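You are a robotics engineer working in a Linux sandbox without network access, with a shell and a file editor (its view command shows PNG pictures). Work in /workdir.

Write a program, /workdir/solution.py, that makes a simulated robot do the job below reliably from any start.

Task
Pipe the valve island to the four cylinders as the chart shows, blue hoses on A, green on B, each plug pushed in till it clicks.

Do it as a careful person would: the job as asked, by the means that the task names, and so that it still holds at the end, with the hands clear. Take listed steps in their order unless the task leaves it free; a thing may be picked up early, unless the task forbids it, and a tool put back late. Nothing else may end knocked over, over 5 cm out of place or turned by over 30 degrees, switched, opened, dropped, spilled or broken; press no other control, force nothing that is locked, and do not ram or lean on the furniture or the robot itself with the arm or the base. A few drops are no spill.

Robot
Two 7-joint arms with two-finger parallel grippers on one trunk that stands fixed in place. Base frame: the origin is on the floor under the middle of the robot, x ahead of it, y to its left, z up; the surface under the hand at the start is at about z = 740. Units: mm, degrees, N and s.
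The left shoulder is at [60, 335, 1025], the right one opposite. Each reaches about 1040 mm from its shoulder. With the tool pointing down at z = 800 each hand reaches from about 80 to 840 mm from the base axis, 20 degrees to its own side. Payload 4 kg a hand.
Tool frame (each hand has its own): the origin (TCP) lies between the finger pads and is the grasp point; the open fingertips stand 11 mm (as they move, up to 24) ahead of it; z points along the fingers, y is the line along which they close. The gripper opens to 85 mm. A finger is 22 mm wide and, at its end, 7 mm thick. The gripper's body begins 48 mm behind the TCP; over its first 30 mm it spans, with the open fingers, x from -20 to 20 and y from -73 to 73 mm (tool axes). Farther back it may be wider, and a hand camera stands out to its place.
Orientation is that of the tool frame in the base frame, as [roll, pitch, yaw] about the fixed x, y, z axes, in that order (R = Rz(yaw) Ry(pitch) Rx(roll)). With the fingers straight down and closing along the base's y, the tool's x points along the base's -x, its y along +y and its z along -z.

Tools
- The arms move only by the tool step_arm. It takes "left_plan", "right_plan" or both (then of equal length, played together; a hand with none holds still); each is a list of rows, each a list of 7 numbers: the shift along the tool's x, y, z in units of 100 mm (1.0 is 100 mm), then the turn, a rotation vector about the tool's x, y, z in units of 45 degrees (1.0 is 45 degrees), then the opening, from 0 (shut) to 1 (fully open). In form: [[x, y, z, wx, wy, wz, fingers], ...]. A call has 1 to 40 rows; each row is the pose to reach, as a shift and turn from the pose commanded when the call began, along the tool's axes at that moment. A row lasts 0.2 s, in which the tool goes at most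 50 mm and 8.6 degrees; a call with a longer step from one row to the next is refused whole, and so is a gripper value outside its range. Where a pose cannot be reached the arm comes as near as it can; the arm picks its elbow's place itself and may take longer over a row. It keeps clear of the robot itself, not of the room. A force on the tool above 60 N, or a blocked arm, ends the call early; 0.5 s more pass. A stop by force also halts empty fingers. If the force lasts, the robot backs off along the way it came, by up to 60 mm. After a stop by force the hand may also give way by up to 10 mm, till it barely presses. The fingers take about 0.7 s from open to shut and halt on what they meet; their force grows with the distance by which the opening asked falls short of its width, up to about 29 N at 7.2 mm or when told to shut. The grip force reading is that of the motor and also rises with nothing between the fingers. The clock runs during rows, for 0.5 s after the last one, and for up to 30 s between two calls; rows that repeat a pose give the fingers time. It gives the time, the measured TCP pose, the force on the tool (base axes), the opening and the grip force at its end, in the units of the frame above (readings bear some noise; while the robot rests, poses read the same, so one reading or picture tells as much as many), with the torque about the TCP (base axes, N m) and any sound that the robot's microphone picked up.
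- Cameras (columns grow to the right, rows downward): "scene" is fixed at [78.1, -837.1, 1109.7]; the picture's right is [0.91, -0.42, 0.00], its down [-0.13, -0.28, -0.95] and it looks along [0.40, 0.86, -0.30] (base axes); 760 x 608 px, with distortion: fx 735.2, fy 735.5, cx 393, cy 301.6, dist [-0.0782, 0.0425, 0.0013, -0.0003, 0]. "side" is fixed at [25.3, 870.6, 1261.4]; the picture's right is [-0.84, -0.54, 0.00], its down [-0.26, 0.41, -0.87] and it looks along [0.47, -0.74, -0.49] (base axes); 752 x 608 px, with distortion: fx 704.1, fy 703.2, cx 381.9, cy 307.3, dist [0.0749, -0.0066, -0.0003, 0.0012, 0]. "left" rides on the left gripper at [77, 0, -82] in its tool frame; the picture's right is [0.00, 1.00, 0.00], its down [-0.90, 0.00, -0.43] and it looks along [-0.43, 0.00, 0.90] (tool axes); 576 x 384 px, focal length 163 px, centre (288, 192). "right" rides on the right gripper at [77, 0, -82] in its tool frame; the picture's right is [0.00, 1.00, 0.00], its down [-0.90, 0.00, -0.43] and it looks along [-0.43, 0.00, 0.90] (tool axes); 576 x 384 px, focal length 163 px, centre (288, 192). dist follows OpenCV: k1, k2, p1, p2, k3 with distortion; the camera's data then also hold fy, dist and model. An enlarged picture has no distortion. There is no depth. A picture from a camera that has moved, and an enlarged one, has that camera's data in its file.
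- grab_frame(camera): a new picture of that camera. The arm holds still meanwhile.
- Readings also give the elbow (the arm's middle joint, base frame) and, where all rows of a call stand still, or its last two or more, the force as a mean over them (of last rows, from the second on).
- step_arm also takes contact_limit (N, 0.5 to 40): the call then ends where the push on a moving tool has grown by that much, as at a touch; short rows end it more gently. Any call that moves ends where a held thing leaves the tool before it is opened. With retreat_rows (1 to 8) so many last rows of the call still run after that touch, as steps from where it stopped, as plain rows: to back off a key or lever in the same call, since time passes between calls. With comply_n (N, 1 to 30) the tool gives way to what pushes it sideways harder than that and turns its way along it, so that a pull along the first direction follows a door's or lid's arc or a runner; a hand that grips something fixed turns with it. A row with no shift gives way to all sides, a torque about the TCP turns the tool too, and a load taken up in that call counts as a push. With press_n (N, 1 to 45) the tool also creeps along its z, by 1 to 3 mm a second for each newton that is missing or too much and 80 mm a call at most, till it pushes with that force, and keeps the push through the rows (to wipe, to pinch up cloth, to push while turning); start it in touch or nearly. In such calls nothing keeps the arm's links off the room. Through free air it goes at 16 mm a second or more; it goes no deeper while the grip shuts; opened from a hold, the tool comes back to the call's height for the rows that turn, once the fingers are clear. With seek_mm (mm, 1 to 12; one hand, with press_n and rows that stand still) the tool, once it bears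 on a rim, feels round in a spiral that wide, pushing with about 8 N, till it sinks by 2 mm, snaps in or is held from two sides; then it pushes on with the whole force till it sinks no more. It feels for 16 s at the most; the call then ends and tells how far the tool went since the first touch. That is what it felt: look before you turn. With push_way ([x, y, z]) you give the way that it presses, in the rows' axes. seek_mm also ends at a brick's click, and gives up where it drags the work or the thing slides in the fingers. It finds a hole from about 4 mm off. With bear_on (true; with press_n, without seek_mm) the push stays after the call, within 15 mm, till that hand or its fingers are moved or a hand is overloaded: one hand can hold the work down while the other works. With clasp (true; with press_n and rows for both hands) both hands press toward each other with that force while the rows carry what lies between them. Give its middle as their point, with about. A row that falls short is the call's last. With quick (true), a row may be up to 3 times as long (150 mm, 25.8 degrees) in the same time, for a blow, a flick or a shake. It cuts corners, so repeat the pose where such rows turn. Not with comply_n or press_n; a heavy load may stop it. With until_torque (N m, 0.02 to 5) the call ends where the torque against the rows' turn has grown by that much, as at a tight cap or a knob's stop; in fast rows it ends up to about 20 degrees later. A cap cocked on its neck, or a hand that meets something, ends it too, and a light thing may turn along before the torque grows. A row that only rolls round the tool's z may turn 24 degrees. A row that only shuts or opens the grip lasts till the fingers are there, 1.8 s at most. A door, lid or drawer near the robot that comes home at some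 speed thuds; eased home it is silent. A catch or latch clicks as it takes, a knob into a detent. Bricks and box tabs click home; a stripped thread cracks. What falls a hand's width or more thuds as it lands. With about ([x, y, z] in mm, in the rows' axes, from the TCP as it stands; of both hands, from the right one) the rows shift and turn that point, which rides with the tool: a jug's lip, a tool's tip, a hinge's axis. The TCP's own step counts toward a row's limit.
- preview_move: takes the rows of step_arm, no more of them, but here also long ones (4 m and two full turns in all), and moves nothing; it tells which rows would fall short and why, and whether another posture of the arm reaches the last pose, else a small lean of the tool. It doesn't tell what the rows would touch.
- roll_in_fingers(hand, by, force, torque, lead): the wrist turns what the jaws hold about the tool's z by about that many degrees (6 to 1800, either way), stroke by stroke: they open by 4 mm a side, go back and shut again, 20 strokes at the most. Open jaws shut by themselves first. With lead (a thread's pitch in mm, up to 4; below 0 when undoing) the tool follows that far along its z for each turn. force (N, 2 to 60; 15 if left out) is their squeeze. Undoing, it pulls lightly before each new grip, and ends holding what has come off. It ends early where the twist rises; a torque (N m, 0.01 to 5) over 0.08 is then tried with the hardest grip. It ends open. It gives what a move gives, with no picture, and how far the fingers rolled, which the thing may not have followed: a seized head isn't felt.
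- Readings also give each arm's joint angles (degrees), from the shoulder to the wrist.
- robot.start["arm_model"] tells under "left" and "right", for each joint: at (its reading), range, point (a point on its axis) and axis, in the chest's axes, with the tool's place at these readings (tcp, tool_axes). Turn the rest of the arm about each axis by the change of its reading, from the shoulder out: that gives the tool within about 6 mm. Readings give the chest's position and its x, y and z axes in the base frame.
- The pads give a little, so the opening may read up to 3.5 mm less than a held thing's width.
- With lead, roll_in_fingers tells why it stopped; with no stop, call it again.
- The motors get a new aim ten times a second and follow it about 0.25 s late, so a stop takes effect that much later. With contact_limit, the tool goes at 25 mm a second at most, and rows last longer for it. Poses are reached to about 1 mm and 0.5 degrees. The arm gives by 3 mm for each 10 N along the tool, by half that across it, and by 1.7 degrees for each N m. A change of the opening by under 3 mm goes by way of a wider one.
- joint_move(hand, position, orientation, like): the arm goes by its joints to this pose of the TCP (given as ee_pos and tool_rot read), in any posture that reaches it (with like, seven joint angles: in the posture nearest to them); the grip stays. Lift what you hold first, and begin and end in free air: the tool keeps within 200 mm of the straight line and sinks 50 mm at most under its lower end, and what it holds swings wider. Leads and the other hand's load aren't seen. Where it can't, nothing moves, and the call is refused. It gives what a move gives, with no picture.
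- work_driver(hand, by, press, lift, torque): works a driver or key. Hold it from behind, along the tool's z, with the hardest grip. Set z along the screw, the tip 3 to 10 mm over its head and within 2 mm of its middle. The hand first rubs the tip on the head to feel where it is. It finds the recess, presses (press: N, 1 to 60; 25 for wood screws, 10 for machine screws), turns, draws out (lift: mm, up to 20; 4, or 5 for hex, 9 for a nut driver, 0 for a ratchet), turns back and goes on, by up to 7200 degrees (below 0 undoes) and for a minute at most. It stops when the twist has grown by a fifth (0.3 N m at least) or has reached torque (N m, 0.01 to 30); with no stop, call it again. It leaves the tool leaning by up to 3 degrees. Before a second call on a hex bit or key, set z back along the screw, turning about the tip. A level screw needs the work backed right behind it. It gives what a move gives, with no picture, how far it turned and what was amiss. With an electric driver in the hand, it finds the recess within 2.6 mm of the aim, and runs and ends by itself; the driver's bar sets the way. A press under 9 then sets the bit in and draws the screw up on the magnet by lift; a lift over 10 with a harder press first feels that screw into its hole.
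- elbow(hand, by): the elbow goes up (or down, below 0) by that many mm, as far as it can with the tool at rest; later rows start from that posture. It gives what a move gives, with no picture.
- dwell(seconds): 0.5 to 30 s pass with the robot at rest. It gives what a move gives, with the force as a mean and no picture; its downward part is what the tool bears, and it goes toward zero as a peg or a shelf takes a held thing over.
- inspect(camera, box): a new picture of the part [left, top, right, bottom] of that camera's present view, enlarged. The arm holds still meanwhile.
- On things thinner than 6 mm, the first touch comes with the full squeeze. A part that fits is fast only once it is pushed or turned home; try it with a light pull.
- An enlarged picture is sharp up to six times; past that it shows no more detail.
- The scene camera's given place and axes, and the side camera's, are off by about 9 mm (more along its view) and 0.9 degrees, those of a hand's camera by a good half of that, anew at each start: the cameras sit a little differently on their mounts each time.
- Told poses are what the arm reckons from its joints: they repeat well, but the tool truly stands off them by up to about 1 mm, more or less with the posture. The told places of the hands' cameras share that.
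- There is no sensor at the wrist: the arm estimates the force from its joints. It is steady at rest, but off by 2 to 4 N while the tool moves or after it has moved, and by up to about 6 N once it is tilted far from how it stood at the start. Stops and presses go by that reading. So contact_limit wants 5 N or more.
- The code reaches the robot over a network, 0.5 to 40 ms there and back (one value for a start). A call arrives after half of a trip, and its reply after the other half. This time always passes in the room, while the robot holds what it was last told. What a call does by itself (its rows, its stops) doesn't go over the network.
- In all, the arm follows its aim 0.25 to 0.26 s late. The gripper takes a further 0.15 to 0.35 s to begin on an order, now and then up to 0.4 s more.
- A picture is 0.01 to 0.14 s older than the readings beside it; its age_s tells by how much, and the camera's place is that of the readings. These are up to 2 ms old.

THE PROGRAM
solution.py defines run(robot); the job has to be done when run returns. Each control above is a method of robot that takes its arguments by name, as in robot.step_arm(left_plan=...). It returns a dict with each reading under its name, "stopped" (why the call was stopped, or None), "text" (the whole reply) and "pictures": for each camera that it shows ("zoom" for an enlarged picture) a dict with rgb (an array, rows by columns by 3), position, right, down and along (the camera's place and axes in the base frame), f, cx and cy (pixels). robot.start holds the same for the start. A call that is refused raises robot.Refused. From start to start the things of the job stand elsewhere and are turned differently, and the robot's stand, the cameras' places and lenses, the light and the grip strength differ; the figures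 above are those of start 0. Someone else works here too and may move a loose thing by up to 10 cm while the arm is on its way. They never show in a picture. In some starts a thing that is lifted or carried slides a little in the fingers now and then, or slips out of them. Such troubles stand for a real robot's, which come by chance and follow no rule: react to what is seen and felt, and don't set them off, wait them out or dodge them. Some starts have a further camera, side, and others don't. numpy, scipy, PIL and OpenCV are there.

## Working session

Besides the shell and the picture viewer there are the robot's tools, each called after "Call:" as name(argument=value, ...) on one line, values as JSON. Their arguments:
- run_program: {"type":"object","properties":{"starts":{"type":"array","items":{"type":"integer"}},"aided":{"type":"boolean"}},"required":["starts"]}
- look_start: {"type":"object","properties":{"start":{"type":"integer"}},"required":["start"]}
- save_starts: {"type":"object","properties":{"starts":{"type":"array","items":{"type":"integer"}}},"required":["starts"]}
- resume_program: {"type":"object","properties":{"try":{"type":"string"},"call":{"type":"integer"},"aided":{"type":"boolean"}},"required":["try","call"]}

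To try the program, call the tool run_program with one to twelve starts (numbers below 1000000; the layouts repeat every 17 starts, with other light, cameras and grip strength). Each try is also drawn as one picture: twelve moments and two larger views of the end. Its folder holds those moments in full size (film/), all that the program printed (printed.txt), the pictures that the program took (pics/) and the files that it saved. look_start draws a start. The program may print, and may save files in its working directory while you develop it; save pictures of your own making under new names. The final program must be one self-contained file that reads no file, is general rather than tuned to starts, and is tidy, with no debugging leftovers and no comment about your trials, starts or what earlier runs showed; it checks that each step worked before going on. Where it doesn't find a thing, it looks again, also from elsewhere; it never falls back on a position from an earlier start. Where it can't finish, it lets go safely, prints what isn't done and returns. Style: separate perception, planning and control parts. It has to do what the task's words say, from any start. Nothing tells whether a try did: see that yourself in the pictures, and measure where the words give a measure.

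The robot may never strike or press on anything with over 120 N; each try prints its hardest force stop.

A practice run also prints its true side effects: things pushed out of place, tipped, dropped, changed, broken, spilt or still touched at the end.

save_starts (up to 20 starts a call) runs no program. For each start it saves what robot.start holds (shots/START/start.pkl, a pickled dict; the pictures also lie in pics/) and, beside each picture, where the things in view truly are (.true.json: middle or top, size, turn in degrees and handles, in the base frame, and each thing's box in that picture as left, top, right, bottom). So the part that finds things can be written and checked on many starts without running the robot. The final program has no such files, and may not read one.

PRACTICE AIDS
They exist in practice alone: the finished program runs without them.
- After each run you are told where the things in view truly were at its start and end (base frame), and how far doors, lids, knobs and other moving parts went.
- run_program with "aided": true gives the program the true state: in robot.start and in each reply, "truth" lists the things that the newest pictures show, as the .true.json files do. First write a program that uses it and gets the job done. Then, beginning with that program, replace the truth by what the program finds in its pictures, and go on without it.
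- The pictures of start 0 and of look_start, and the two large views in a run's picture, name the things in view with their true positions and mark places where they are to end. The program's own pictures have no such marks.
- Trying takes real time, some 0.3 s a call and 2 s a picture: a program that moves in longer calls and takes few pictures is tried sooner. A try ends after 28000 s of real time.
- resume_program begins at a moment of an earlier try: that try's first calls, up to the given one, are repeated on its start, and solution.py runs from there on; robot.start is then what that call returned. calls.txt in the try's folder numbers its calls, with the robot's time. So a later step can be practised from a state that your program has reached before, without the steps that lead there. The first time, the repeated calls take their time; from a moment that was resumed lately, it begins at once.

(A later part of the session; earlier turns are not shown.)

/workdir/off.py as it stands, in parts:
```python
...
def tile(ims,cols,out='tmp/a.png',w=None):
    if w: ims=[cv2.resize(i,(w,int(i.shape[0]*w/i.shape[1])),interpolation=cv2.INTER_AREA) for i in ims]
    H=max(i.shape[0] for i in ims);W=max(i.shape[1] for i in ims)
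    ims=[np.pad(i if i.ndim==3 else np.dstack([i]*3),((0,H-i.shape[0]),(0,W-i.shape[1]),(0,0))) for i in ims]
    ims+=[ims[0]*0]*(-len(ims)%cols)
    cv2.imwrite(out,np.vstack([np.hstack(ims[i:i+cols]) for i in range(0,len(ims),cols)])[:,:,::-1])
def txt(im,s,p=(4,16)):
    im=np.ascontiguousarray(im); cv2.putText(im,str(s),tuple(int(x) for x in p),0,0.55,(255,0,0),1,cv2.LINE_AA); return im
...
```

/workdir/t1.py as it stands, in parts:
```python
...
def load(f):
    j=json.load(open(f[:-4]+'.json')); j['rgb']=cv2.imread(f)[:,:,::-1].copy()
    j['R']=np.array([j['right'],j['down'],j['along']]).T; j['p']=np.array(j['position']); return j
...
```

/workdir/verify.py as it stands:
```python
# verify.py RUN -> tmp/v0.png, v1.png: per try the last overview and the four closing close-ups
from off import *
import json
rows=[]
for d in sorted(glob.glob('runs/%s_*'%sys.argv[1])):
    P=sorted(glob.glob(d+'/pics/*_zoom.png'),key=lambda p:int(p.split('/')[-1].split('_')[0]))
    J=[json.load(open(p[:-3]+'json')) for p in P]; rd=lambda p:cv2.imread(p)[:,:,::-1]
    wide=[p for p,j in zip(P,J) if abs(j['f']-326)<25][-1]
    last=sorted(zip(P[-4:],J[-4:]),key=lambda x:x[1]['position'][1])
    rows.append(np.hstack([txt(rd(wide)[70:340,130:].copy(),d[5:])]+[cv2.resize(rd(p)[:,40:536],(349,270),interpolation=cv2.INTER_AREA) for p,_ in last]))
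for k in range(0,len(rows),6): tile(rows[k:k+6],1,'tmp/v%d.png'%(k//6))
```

View /workdir/runs/027_start3011/film.png

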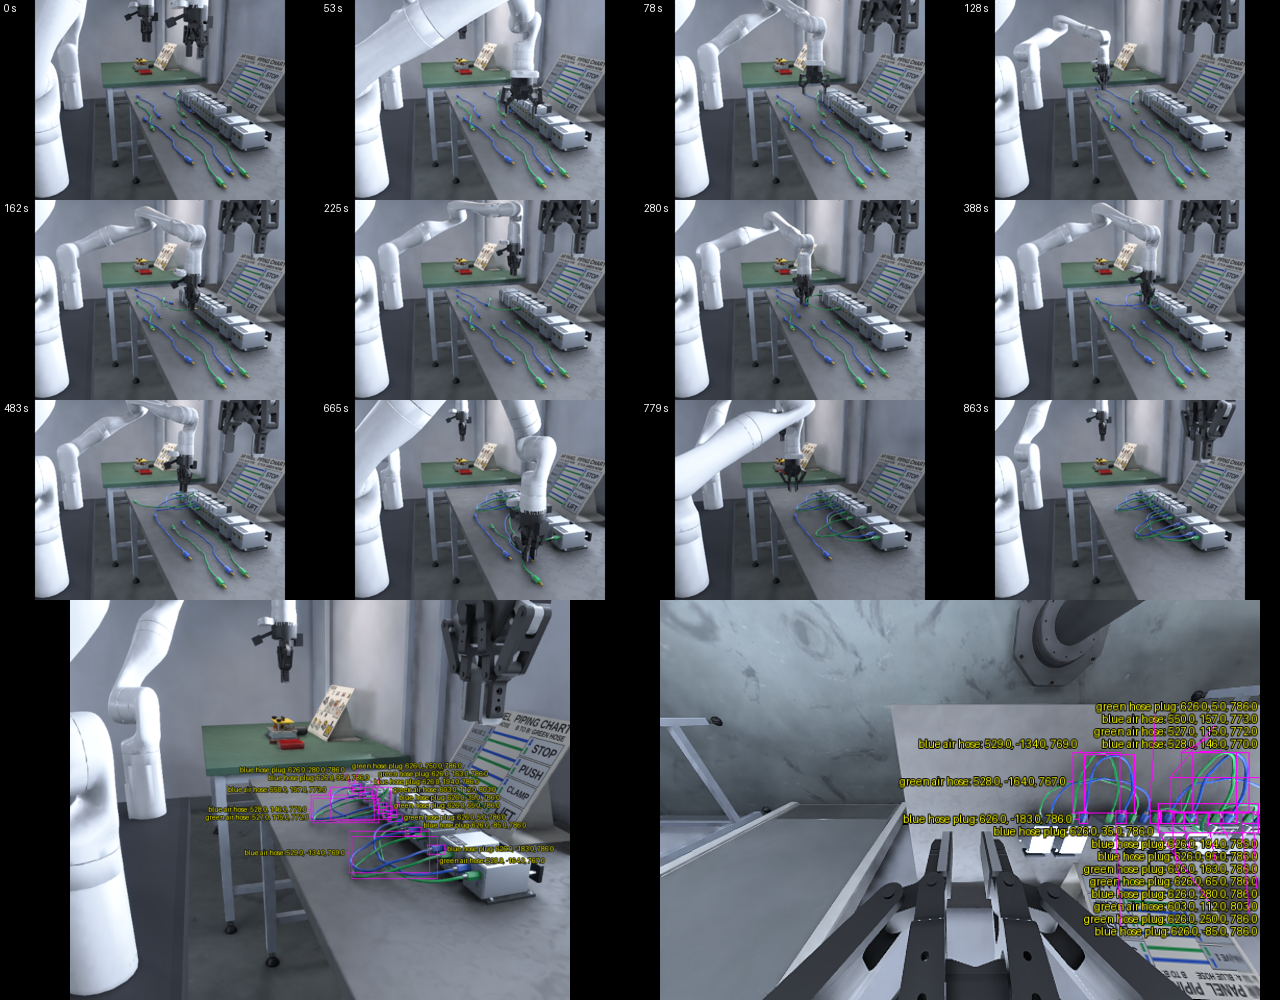

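Call:
run_program(starts=[3021,3022,3023,3024,3025])

```text
start 3021: the program ran to its end; ended at 825 s after 570 calls; force stops 0; side effects: none; picture: runs/028_start3021/film.png
truly, at the start (base frame, mm): blue air hose middle [423.0, 202.0, 743.0]; blue hose plug middle [400.0, 387.0, 747.0], turned 3.0 degrees; blue hose plug middle [422.0, 15.0, 747.0], turned 3.0 degrees; green air hose middle [616.0, 164.0, 743.0]; green hose plug middle [596.0, 350.0, 747.0], turned -1.0 degrees; green hose plug middle [617.0, -23.0, 747.0], turned 1.0 degrees; blue air hose middle [520.0, 255.0, 743.0]; blue hose plug middle [521.0, 442.0, 747.0], turned -4.0 degrees; blue hose plug middle [495.0, 70.0, 747.0], turned -4.0 degrees; green air hose middle [624.0, 243.0, 745.0]; green hose plug middle [619.0, 429.0, 747.0], turned -1.0 degrees; green hose plug middle [594.0, 60.0, 747.0], turned -8.0 degrees; blue air hose middle [457.0, -232.0, 743.0]; blue hose plug middle [433.0, -46.0, 747.0], turned 4.0 degrees; blue hose plug middle [457.0, -419.0, 747.0], turned 4.0 degrees; green air hose middle [528.0, -249.0, 743.0]
truly, at the end (base frame, mm): blue air hose middle [527.0, 196.0, 772.0]; blue hose plug middle [626.0, 243.0, 786.0], turned -91.0 degrees; blue hose plug middle [626.0, 145.0, 786.0], turned 90.0 degrees; green air hose middle [529.0, 175.0, 769.0]; green hose plug middle [626.0, 213.0, 786.0], turned -90.0 degrees; green hose plug middle [626.0, 115.0, 786.0], turned 90.0 degrees; blue air hose middle [553.0, 200.0, 770.0]; blue hose plug middle [626.0, 330.0, 786.0], turned -89.0 degrees; blue hose plug middle [626.0, 85.0, 786.0], turned 89.0 degrees; green air hose middle [549.0, 184.0, 774.0]; green hose plug middle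 [626.0, 300.0, 786.0], turned -89.0 degrees; green hose plug middle [626.0, 56.0, 786.0], turned 88.0 degrees; blue air hose middle [527.0, -83.0, 774.0]; blue hose plug middle [626.0, -35.0, 786.0], turned -90.0 degrees; blue hose plug middle [626.0, -133.0, 786.0], turned 90.0 degrees; green air hose middle [527.0, -114.0, 771.0]

start 3022: the program ran to its end; ended at 755 s after 533 calls; force stops 0; side effects: none; picture: runs/028_start3022/film.png
truly, at the start (base frame, mm): blue air hose middle [420.0, 168.0, 743.0]; blue hose plug middle [402.0, 353.0, 747.0], turned 2.0 degrees; blue hose plug middle [414.0, -19.0, 747.0], turned 2.0 degrees; green air hose middle [501.0, 161.0, 743.0]; green hose plug middle [477.0, 346.0, 747.0], turned 4.0 degrees; green hose plug middle [502.0, -26.0, 747.0], turned 4.0 degrees; blue air hose middle [548.0, 166.0, 743.0]; blue hose plug middle [536.0, 353.0, 747.0], turned 0.0 degrees; blue hose plug middle [536.0, -20.0, 747.0], turned 0.0 degrees; green air hose middle [602.0, 165.0, 743.0]; green hose plug middle [584.0, 351.0, 747.0], turned 2.0 degrees; green hose plug middle [596.0, -22.0, 747.0], turned 2.0 degrees; blue air hose middle [433.0, -298.0, 743.0]; blue hose plug middle [437.0, -111.0, 747.0], turned -5.0 degrees; blue hose plug middle [406.0, -483.0, 747.0], turned -5.0 degrees; green air hose middle [566.0, -366.0, 745.0]
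truly, at the end (base frame, mm): blue air hose middle [527.0, 95.0, 772.0]; blue hose plug middle [626.0, 143.0, 786.0], turned -91.0 degrees; blue hose plug middle [626.0, 45.0, 786.0], turned 90.0 degrees; green air hose middle [527.0, 67.0, 771.0]; green hose plug middle [626.0, 113.0, 786.0], turned -91.0 degrees; green hose plug middle [626.0, 15.0, 786.0], turned 90.0 degrees; blue air hose middle [550.0, 107.0, 773.0]; blue hose plug middle [626.0, 230.0, 786.0], turned -90.0 degrees; blue hose plug middle [626.0, -15.0, 786.0], turned 90.0 degrees; green air hose middle [551.0, 79.0, 771.0]; green hose plug middle [626.0, 200.0, 786.0], turned -90.0 degrees; green hose plug middle [626.0, -44.0, 786.0], turned 88.0 degrees; blue air hose middle [527.0, -183.0, 774.0]; blue hose plug middle [627.0, -135.0, 786.0], turned -90.0 degrees; blue hose plug middle [626.0, -233.0, 786.0], turned 90.0 degrees; green air hose middle [528.0, -214.0, 768.0]

start 3023: the program ran to its end; ended at 998 s after 652 calls; force stops 0; side effects: none; picture: runs/028_start3023/film.png
truly, at the start (base frame, mm): blue air hose middle [461.0, 94.0, 743.0]; blue hose plug middle [452.0, 281.0, 747.0], turned -1.0 degrees; blue hose plug middle [446.0, -92.0, 747.0], turned 0.0 degrees; green air hose middle [538.0, 147.0, 743.0]; green hose plug middle [548.0, 334.0, 747.0], turned -7.0 degrees; green hose plug middle [504.0, -37.0, 747.0], turned -6.0 degrees; blue air hose middle [598.0, 172.0, 743.0]; blue hose plug middle [590.0, 359.0, 747.0], turned -1.0 degrees; blue hose plug middle [582.0, -14.0, 747.0], turned -1.0 degrees; green air hose middle [669.0, 151.0, 743.0]; green hose plug middle [685.0, 337.0, 747.0], turned -9.0 degrees; green hose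 plug middle [628.0, -32.0, 747.0], turned -9.0 degrees; blue air hose middle [517.0, -292.0, 743.0]; blue hose plug middle [499.0, -106.0, 747.0], turned 2.0 degrees; blue hose plug middle [511.0, -479.0, 747.0], turned 2.0 degrees; green air hose middle [474.0, -169.0, 748.0]
truly, at the end (base frame, mm): blue air hose middle [577.0, 96.0, 774.0]; blue hose plug middle [676.0, 144.0, 786.0], turned -91.0 degrees; blue hose plug middle [676.0, 45.0, 786.0], turned 90.0 degrees; green air hose middle [577.0, 67.0, 773.0]; green hose plug middle [676.0, 113.0, 786.0], turned -91.0 degrees; green hose plug middle [676.0, 15.0, 786.0], turned 90.0 degrees; blue air hose middle [599.0, 108.0, 775.0]; blue hose plug middle [676.0, 230.0, 786.0], turned -90.0 degrees; blue hose plug middle [676.0, -15.0, 786.0], turned 90.0 degrees; green air hose middle [599.0, 78.0, 772.0]; green hose plug middle [676.0, 200.0, 786.0], turned -89.0 degrees; green hose plug middle [676.0, -45.0, 786.0], turned 90.0 degrees; blue air hose middle [577.0, -184.0, 773.0]; blue hose plug middle [676.0, -134.0, 786.0], turned -91.0 degrees; blue hose plug middle [677.0, -233.0, 786.0], turned 90.0 degrees; green air hose middle [576.0, -212.0, 775.0]

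start 3024: the program ran to its end; ended at 866 s after 610 calls; force stops 0; side effects: none; picture: runs/028_start3024/film.png
truly, at the start (base frame, mm): blue air hose middle [346.0, 354.0, 743.0]; blue hose plug middle [345.0, 541.0, 747.0], turned -3.0 degrees; blue hose plug middle [323.0, 169.0, 747.0], turned -3.0 degrees; green air hose middle [409.0, 333.0, 743.0]; green hose plug middle [389.0, 519.0, 747.0], turned 2.0 degrees; green hose plug middle [404.0, 146.0, 747.0], turned 2.0 degrees; blue air hose middle [518.0, 392.0, 743.0]; blue hose plug middle [510.0, 579.0, 747.0], turned -1.0 degrees; blue hose plug middle [502.0, 206.0, 747.0], turned -1.0 degrees; green air hose middle [463.0, 355.0, 743.0]; green hose plug middle [441.0, 541.0, 747.0], turned 3.0 degrees; green hose plug middle [460.0, 168.0, 747.0], turned 3.0 degrees; blue air hose middle [356.0, -120.0, 743.0]; blue hose plug middle [352.0, 67.0, 747.0], turned -3.0 degrees; blue hose plug middle [336.0, -305.0, 747.0], turned -2.0 degrees; green air hose middle [403.0, -108.0, 743.0]
truly, at the end (base frame, mm): blue air hose middle [427.0, 244.0, 771.0]; blue hose plug middle [526.0, 293.0, 786.0], turned -90.0 degrees; blue hose plug middle [526.0, 195.0, 786.0], turned 91.0 degrees; green air hose middle [428.0, 216.0, 769.0]; green hose plug middle [526.0, 263.0, 786.0], turned -90.0 degrees; green hose plug middle [526.0, 165.0, 786.0], turned 91.0 degrees; blue air hose middle [452.0, 253.0, 772.0]; blue hose plug middle [526.0, 380.0, 786.0], turned -89.0 degrees; blue hose plug middle [526.0, 135.0, 786.0], turned 88.0 degrees; green air hose middle [451.0, 230.0, 773.0]; green hose plug middle [526.0, 350.0, 786.0], turned -90.0 degrees; green hose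 plug middle [526.0, 105.0, 786.0], turned 90.0 degrees; blue air hose middle [427.0, -34.0, 771.0]; blue hose plug middle [526.0, 15.0, 786.0], turned -91.0 degrees; blue hose plug middle [526.0, -83.0, 786.0], turned 90.0 degrees; green air hose middle [428.0, -63.0, 769.0]

start 3025: the program ran to its end; ended at 826 s after 574 calls; force stops 0; side effects: none; picture: runs/028_start3025/film.png
truly, at the start (base frame, mm): blue air hose middle [374.0, 238.0, 743.0]; blue hose plug middle [387.0, 424.0, 747.0], turned -8.0 degrees; blue hose plug middle [338.0, 54.0, 747.0], turned -8.0 degrees; green air hose middle [572.0, 360.0, 747.0]; green hose plug middle [562.0, 546.0, 747.0], turned 5.0 degrees; green hose plug middle [540.0, 177.0, 748.0], turned -2.0 degrees; blue air hose middle [512.0, 327.0, 743.0]; blue hose plug middle [512.0, 514.0, 747.0], turned -4.0 degrees; blue hose plug middle [488.0, 142.0, 747.0], turned -4.0 degrees; green air hose middle [567.0, 259.0, 743.0]; green hose plug middle [543.0, 443.0, 747.0], turned -3.0 degrees; green hose plug middle [565.0, 73.0, 747.0], turned -1.0 degrees; blue air hose middle [383.0, -197.0, 743.0]; blue hose plug middle [345.0, -14.0, 747.0], turned 8.0 degrees; blue hose plug middle [398.0, -384.0, 747.0], turned 8.0 degrees; green air hose middle [427.0, -173.0, 743.0]
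truly, at the end (base frame, mm): blue air hose middle [477.0, 194.0, 774.0]; blue hose plug middle [576.0, 243.0, 786.0], turned -90.0 degrees; blue hose plug middle [576.0, 145.0, 786.0], turned 90.0 degrees; green air hose middle [480.0, 166.0, 765.0]; green hose plug middle [576.0, 213.0, 786.0], turned -88.0 degrees; green hose plug middle [576.0, 115.0, 786.0], turned 85.0 degrees; blue air hose middle [500.0, 207.0, 774.0]; blue hose plug middle [576.0, 330.0, 786.0], turned -90.0 degrees; blue hose plug middle [576.0, 85.0, 786.0], turned 90.0 degrees; green air hose middle [503.0, 184.0, 775.0]; green hose plug middle [575.0, 300.0, 786.0], turned -89.0 degrees; green hose plug middle [576.0, 55.0, 786.0], turned 91.0 degrees; blue air hose middle [477.0, -85.0, 772.0]; blue hose plug middle [576.0, -35.0, 786.0], turned -90.0 degrees; blue hose plug middle [576.0, -133.0, 786.0], turned 90.0 degrees; green air hose middle [477.0, -114.0, 770.0]
```

```bash
cd /workdir; cat runs/028_start*/printed.txt; python3 verify.py 028; cat > t20.py <<'E'
from off import *
import json,re
out=[]
for d in sorted(glob.glob('runs/02[78]_*')):
    P=sorted(glob.glob(d+'/pics/*_zoom.png'),key=lambda p:int(p.split('/')[-1].split('_')[0]))
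    J=[json.load(open(p[:-3]+'json')) for p in P]
    def k(j):
        z=j['f']/163; h=j['position'][2]-740
        if abs(z-2)<.15: return 'O' if h>350 else 'c'
        if abs(z-3.5)<.2: return 't'
        if abs(z-5)<.3: return 'h'
        if abs(z-4)<.2: return 'K' if h>220 else 'L' if h>135 and j['down'][0]>.8 else 'g'
        return 's'
    s=''.join(map(k,J)); print(d[-4:],re.sub('Othg+L+','.',s[s.rindex('s')+1:]))
    for m in re.finditer(r'g(L*)(?=K)',s):
        rest=s[m.end():]
        if m[1] and re.match(r'KK(O|KK$)',rest): continue
        i=m.end()-1; out.append(txt(cv2.resize(cv2.imread(P[i])[:,:,::-1],(432,288)),d[-4:]+' '+P[i].split('/')[-1][:-9]+s[i]))
print(len(out)); tile(out,4,'tmp/v1.png')
E
python3 t20.py
```

```text
3009 ........KK..OthtOthtOthtOtht.OO...O.KKKO..KKKK
3010 ..OOt......KKO.Otht.OOthOOthth.Otht..KKK..OOthOtht..KKKK
3011 Otht.OthgggKKK.......KK......O..KKKK
3012 ....OthgKKK..Otht..KK..O......KKKK
3013 ....OO....KKOthtOthth......Otht..KKKK
3014 ....Otht....KKOthtOthgg.Othgg.....KKKK
3015 ........KKOOth...Othtth.Otht.Othgg.O..KKKK
3016 ........KK.OOOOthOOOOthOOOOthOOOOtOOOOtO..Otht.....KKKK
3017 ....Otht....KK........KKKK
3018 Otht..Otht......KK........KKKK
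3019 Otht........KK.....Otht...KKKK
3020 ..Othth..Otht....KK.......OOOOt.KKKK
3021 ..Othth......KK.Otht.......KKKK
3022 ........KK....Othgg...KKKK
3023 ....OthtthOthtOOt....KK....Otht..O.OOOOt.KKKK
3024 ..OthOthOtht.....OthgKKK.KK........KKKK
3025 .Otht.Otht......KK........KKKK
5
```

View /workdir/tmp/v0.png

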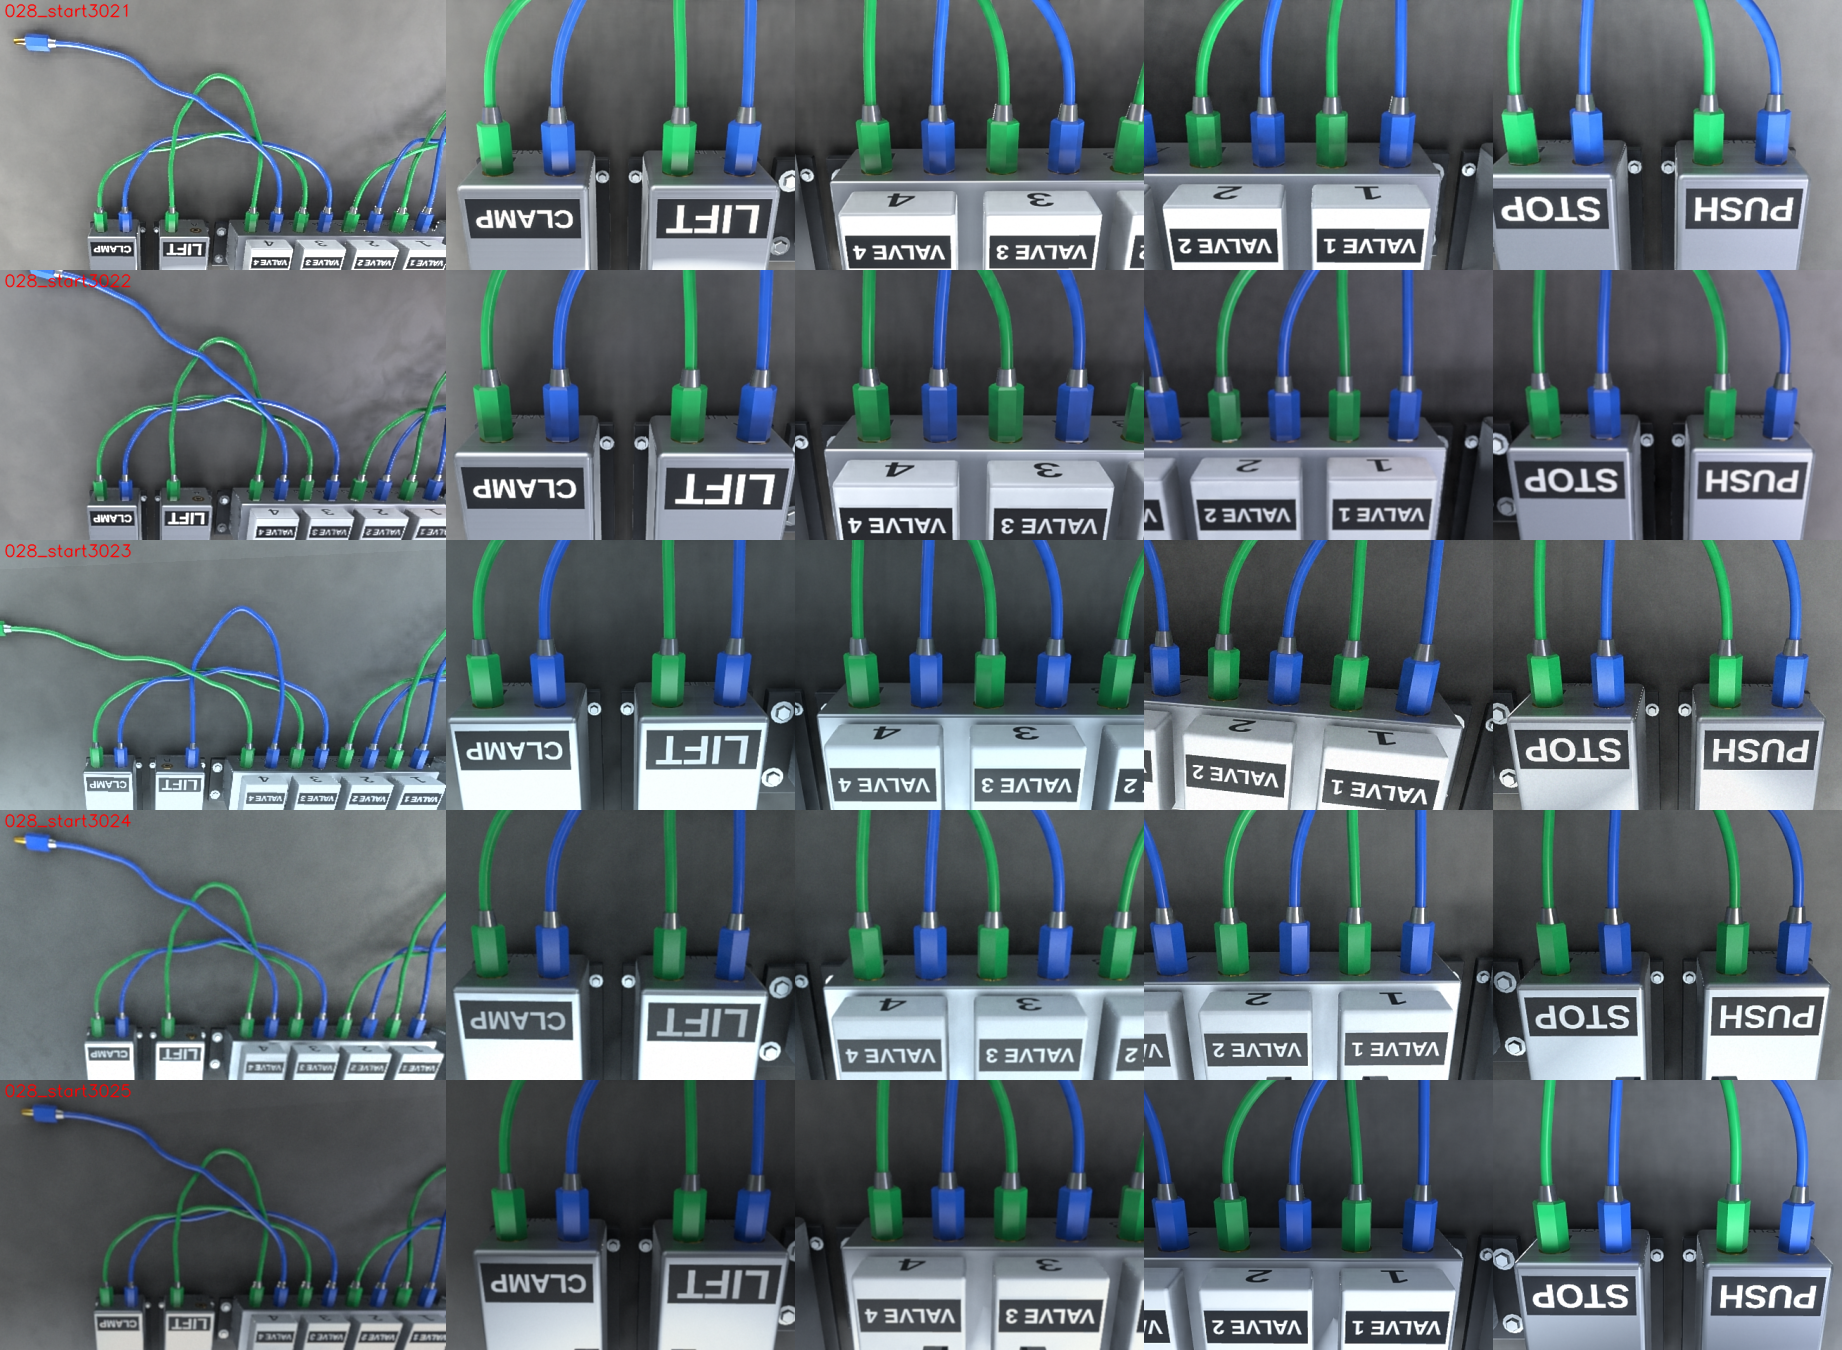

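View /workdir/tmp/v1.png

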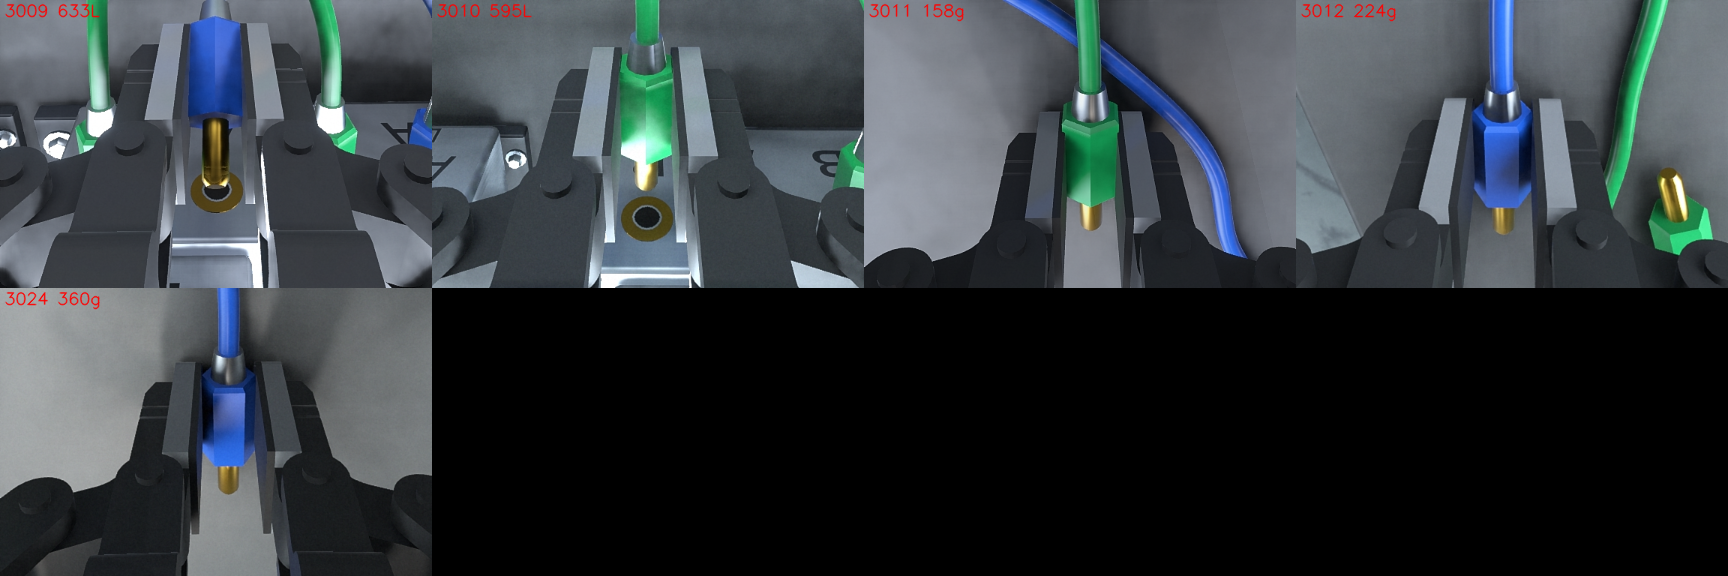

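```bash
cd /workdir && for x in 027_start3009:633 027_start3010:595 027_start3011:158 027_start3012:224 028_start3024:360; do python3 - $x <<'E'
import sys,glob
d,n=sys.argv[1].split(':'); P=sorted(int(p.split('/')[-1].split('_')[0]) for p in glob.glob('runs/%s/pics/*_zoom.png'%d))
L=[l.split() for l in open('runs/%s/calls.txt'%d)]; I=[i for i,l in enumerate(L) if l[3]=='inspect']; k=P.index(int(n))
print(d,len(P),len(I),' '.join('%s%.1f'%(L[i][3][0],float(L[i][1])-float(L[i-1][1])) for i in range(I[k]+1,I[k+1]+1)))
E
done
cmp solution.py runs/028_start3025/solution.py && cmp solution.py runs/027_start3009/solution.py && echo same; awk 'length>120' solution.py | wc -l; grep -n -i "truth\|open(\|pickle\|imwrite\|debug\|TODO\|print(" solution.py; sed -n 1,24p solution.py
```

```text
027_start3009 129 129 s12.3 s6.3 s1.7 s2.5 s5.4 s0.7 p0.1 s3.5 i0.0
027_start3010 141 141 s1.4 s1.5 s1.6 s1.3 s2.3 s1.3 s2.6 s1.4 s1.3 s8.3 s5.8 s1.6 s1.3 s5.8 p0.0 s3.6 i0.0
027_start3011 119 119 s7.2 s1.4 s1.3 s5.8 p0.0 s3.9 i0.0
027_start3012 115 115 s3.4 s1.4 s3.3 p0.0 s3.7 i0.1
028_start3024 119 119 s3.2 s1.1 s1.5 s3.2 p0.1 s3.5 i0.0
same
0
1662:            print("Not done: no hose is fitted, as", "the chart could not be read."
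1668:                print(f"Not done: the {COLOURS[b]} hose of valve {valve + 1} is not in the {' or the '.join(ends)}.")
1676:        print(f"Stopped, as the robot refused a move: {refusal}")
"""Pipe a valve island to four cylinders, as the chart behind them shows.

The program finds the row of ports and calibrates each hand camera on it, reads
the chart against the cylinders' labels, and then fits one hose after another:
look, grip a plug, line it up with its port, push it home, tug it, let go.

Units are mm, degrees and N. Parts: geometry, perception, planning, control, job.
"""
import contextlib
import itertools
from dataclasses import dataclass, replace

import cv2
import numpy as np
from scipy import ndimage
from scipy.optimize import least_squares
from scipy.spatial import cKDTree
from scipy.spatial.transform import Rotation


# =============================================================================
# Geometry: the sizes of the parts, frames and poses
# =============================================================================
```

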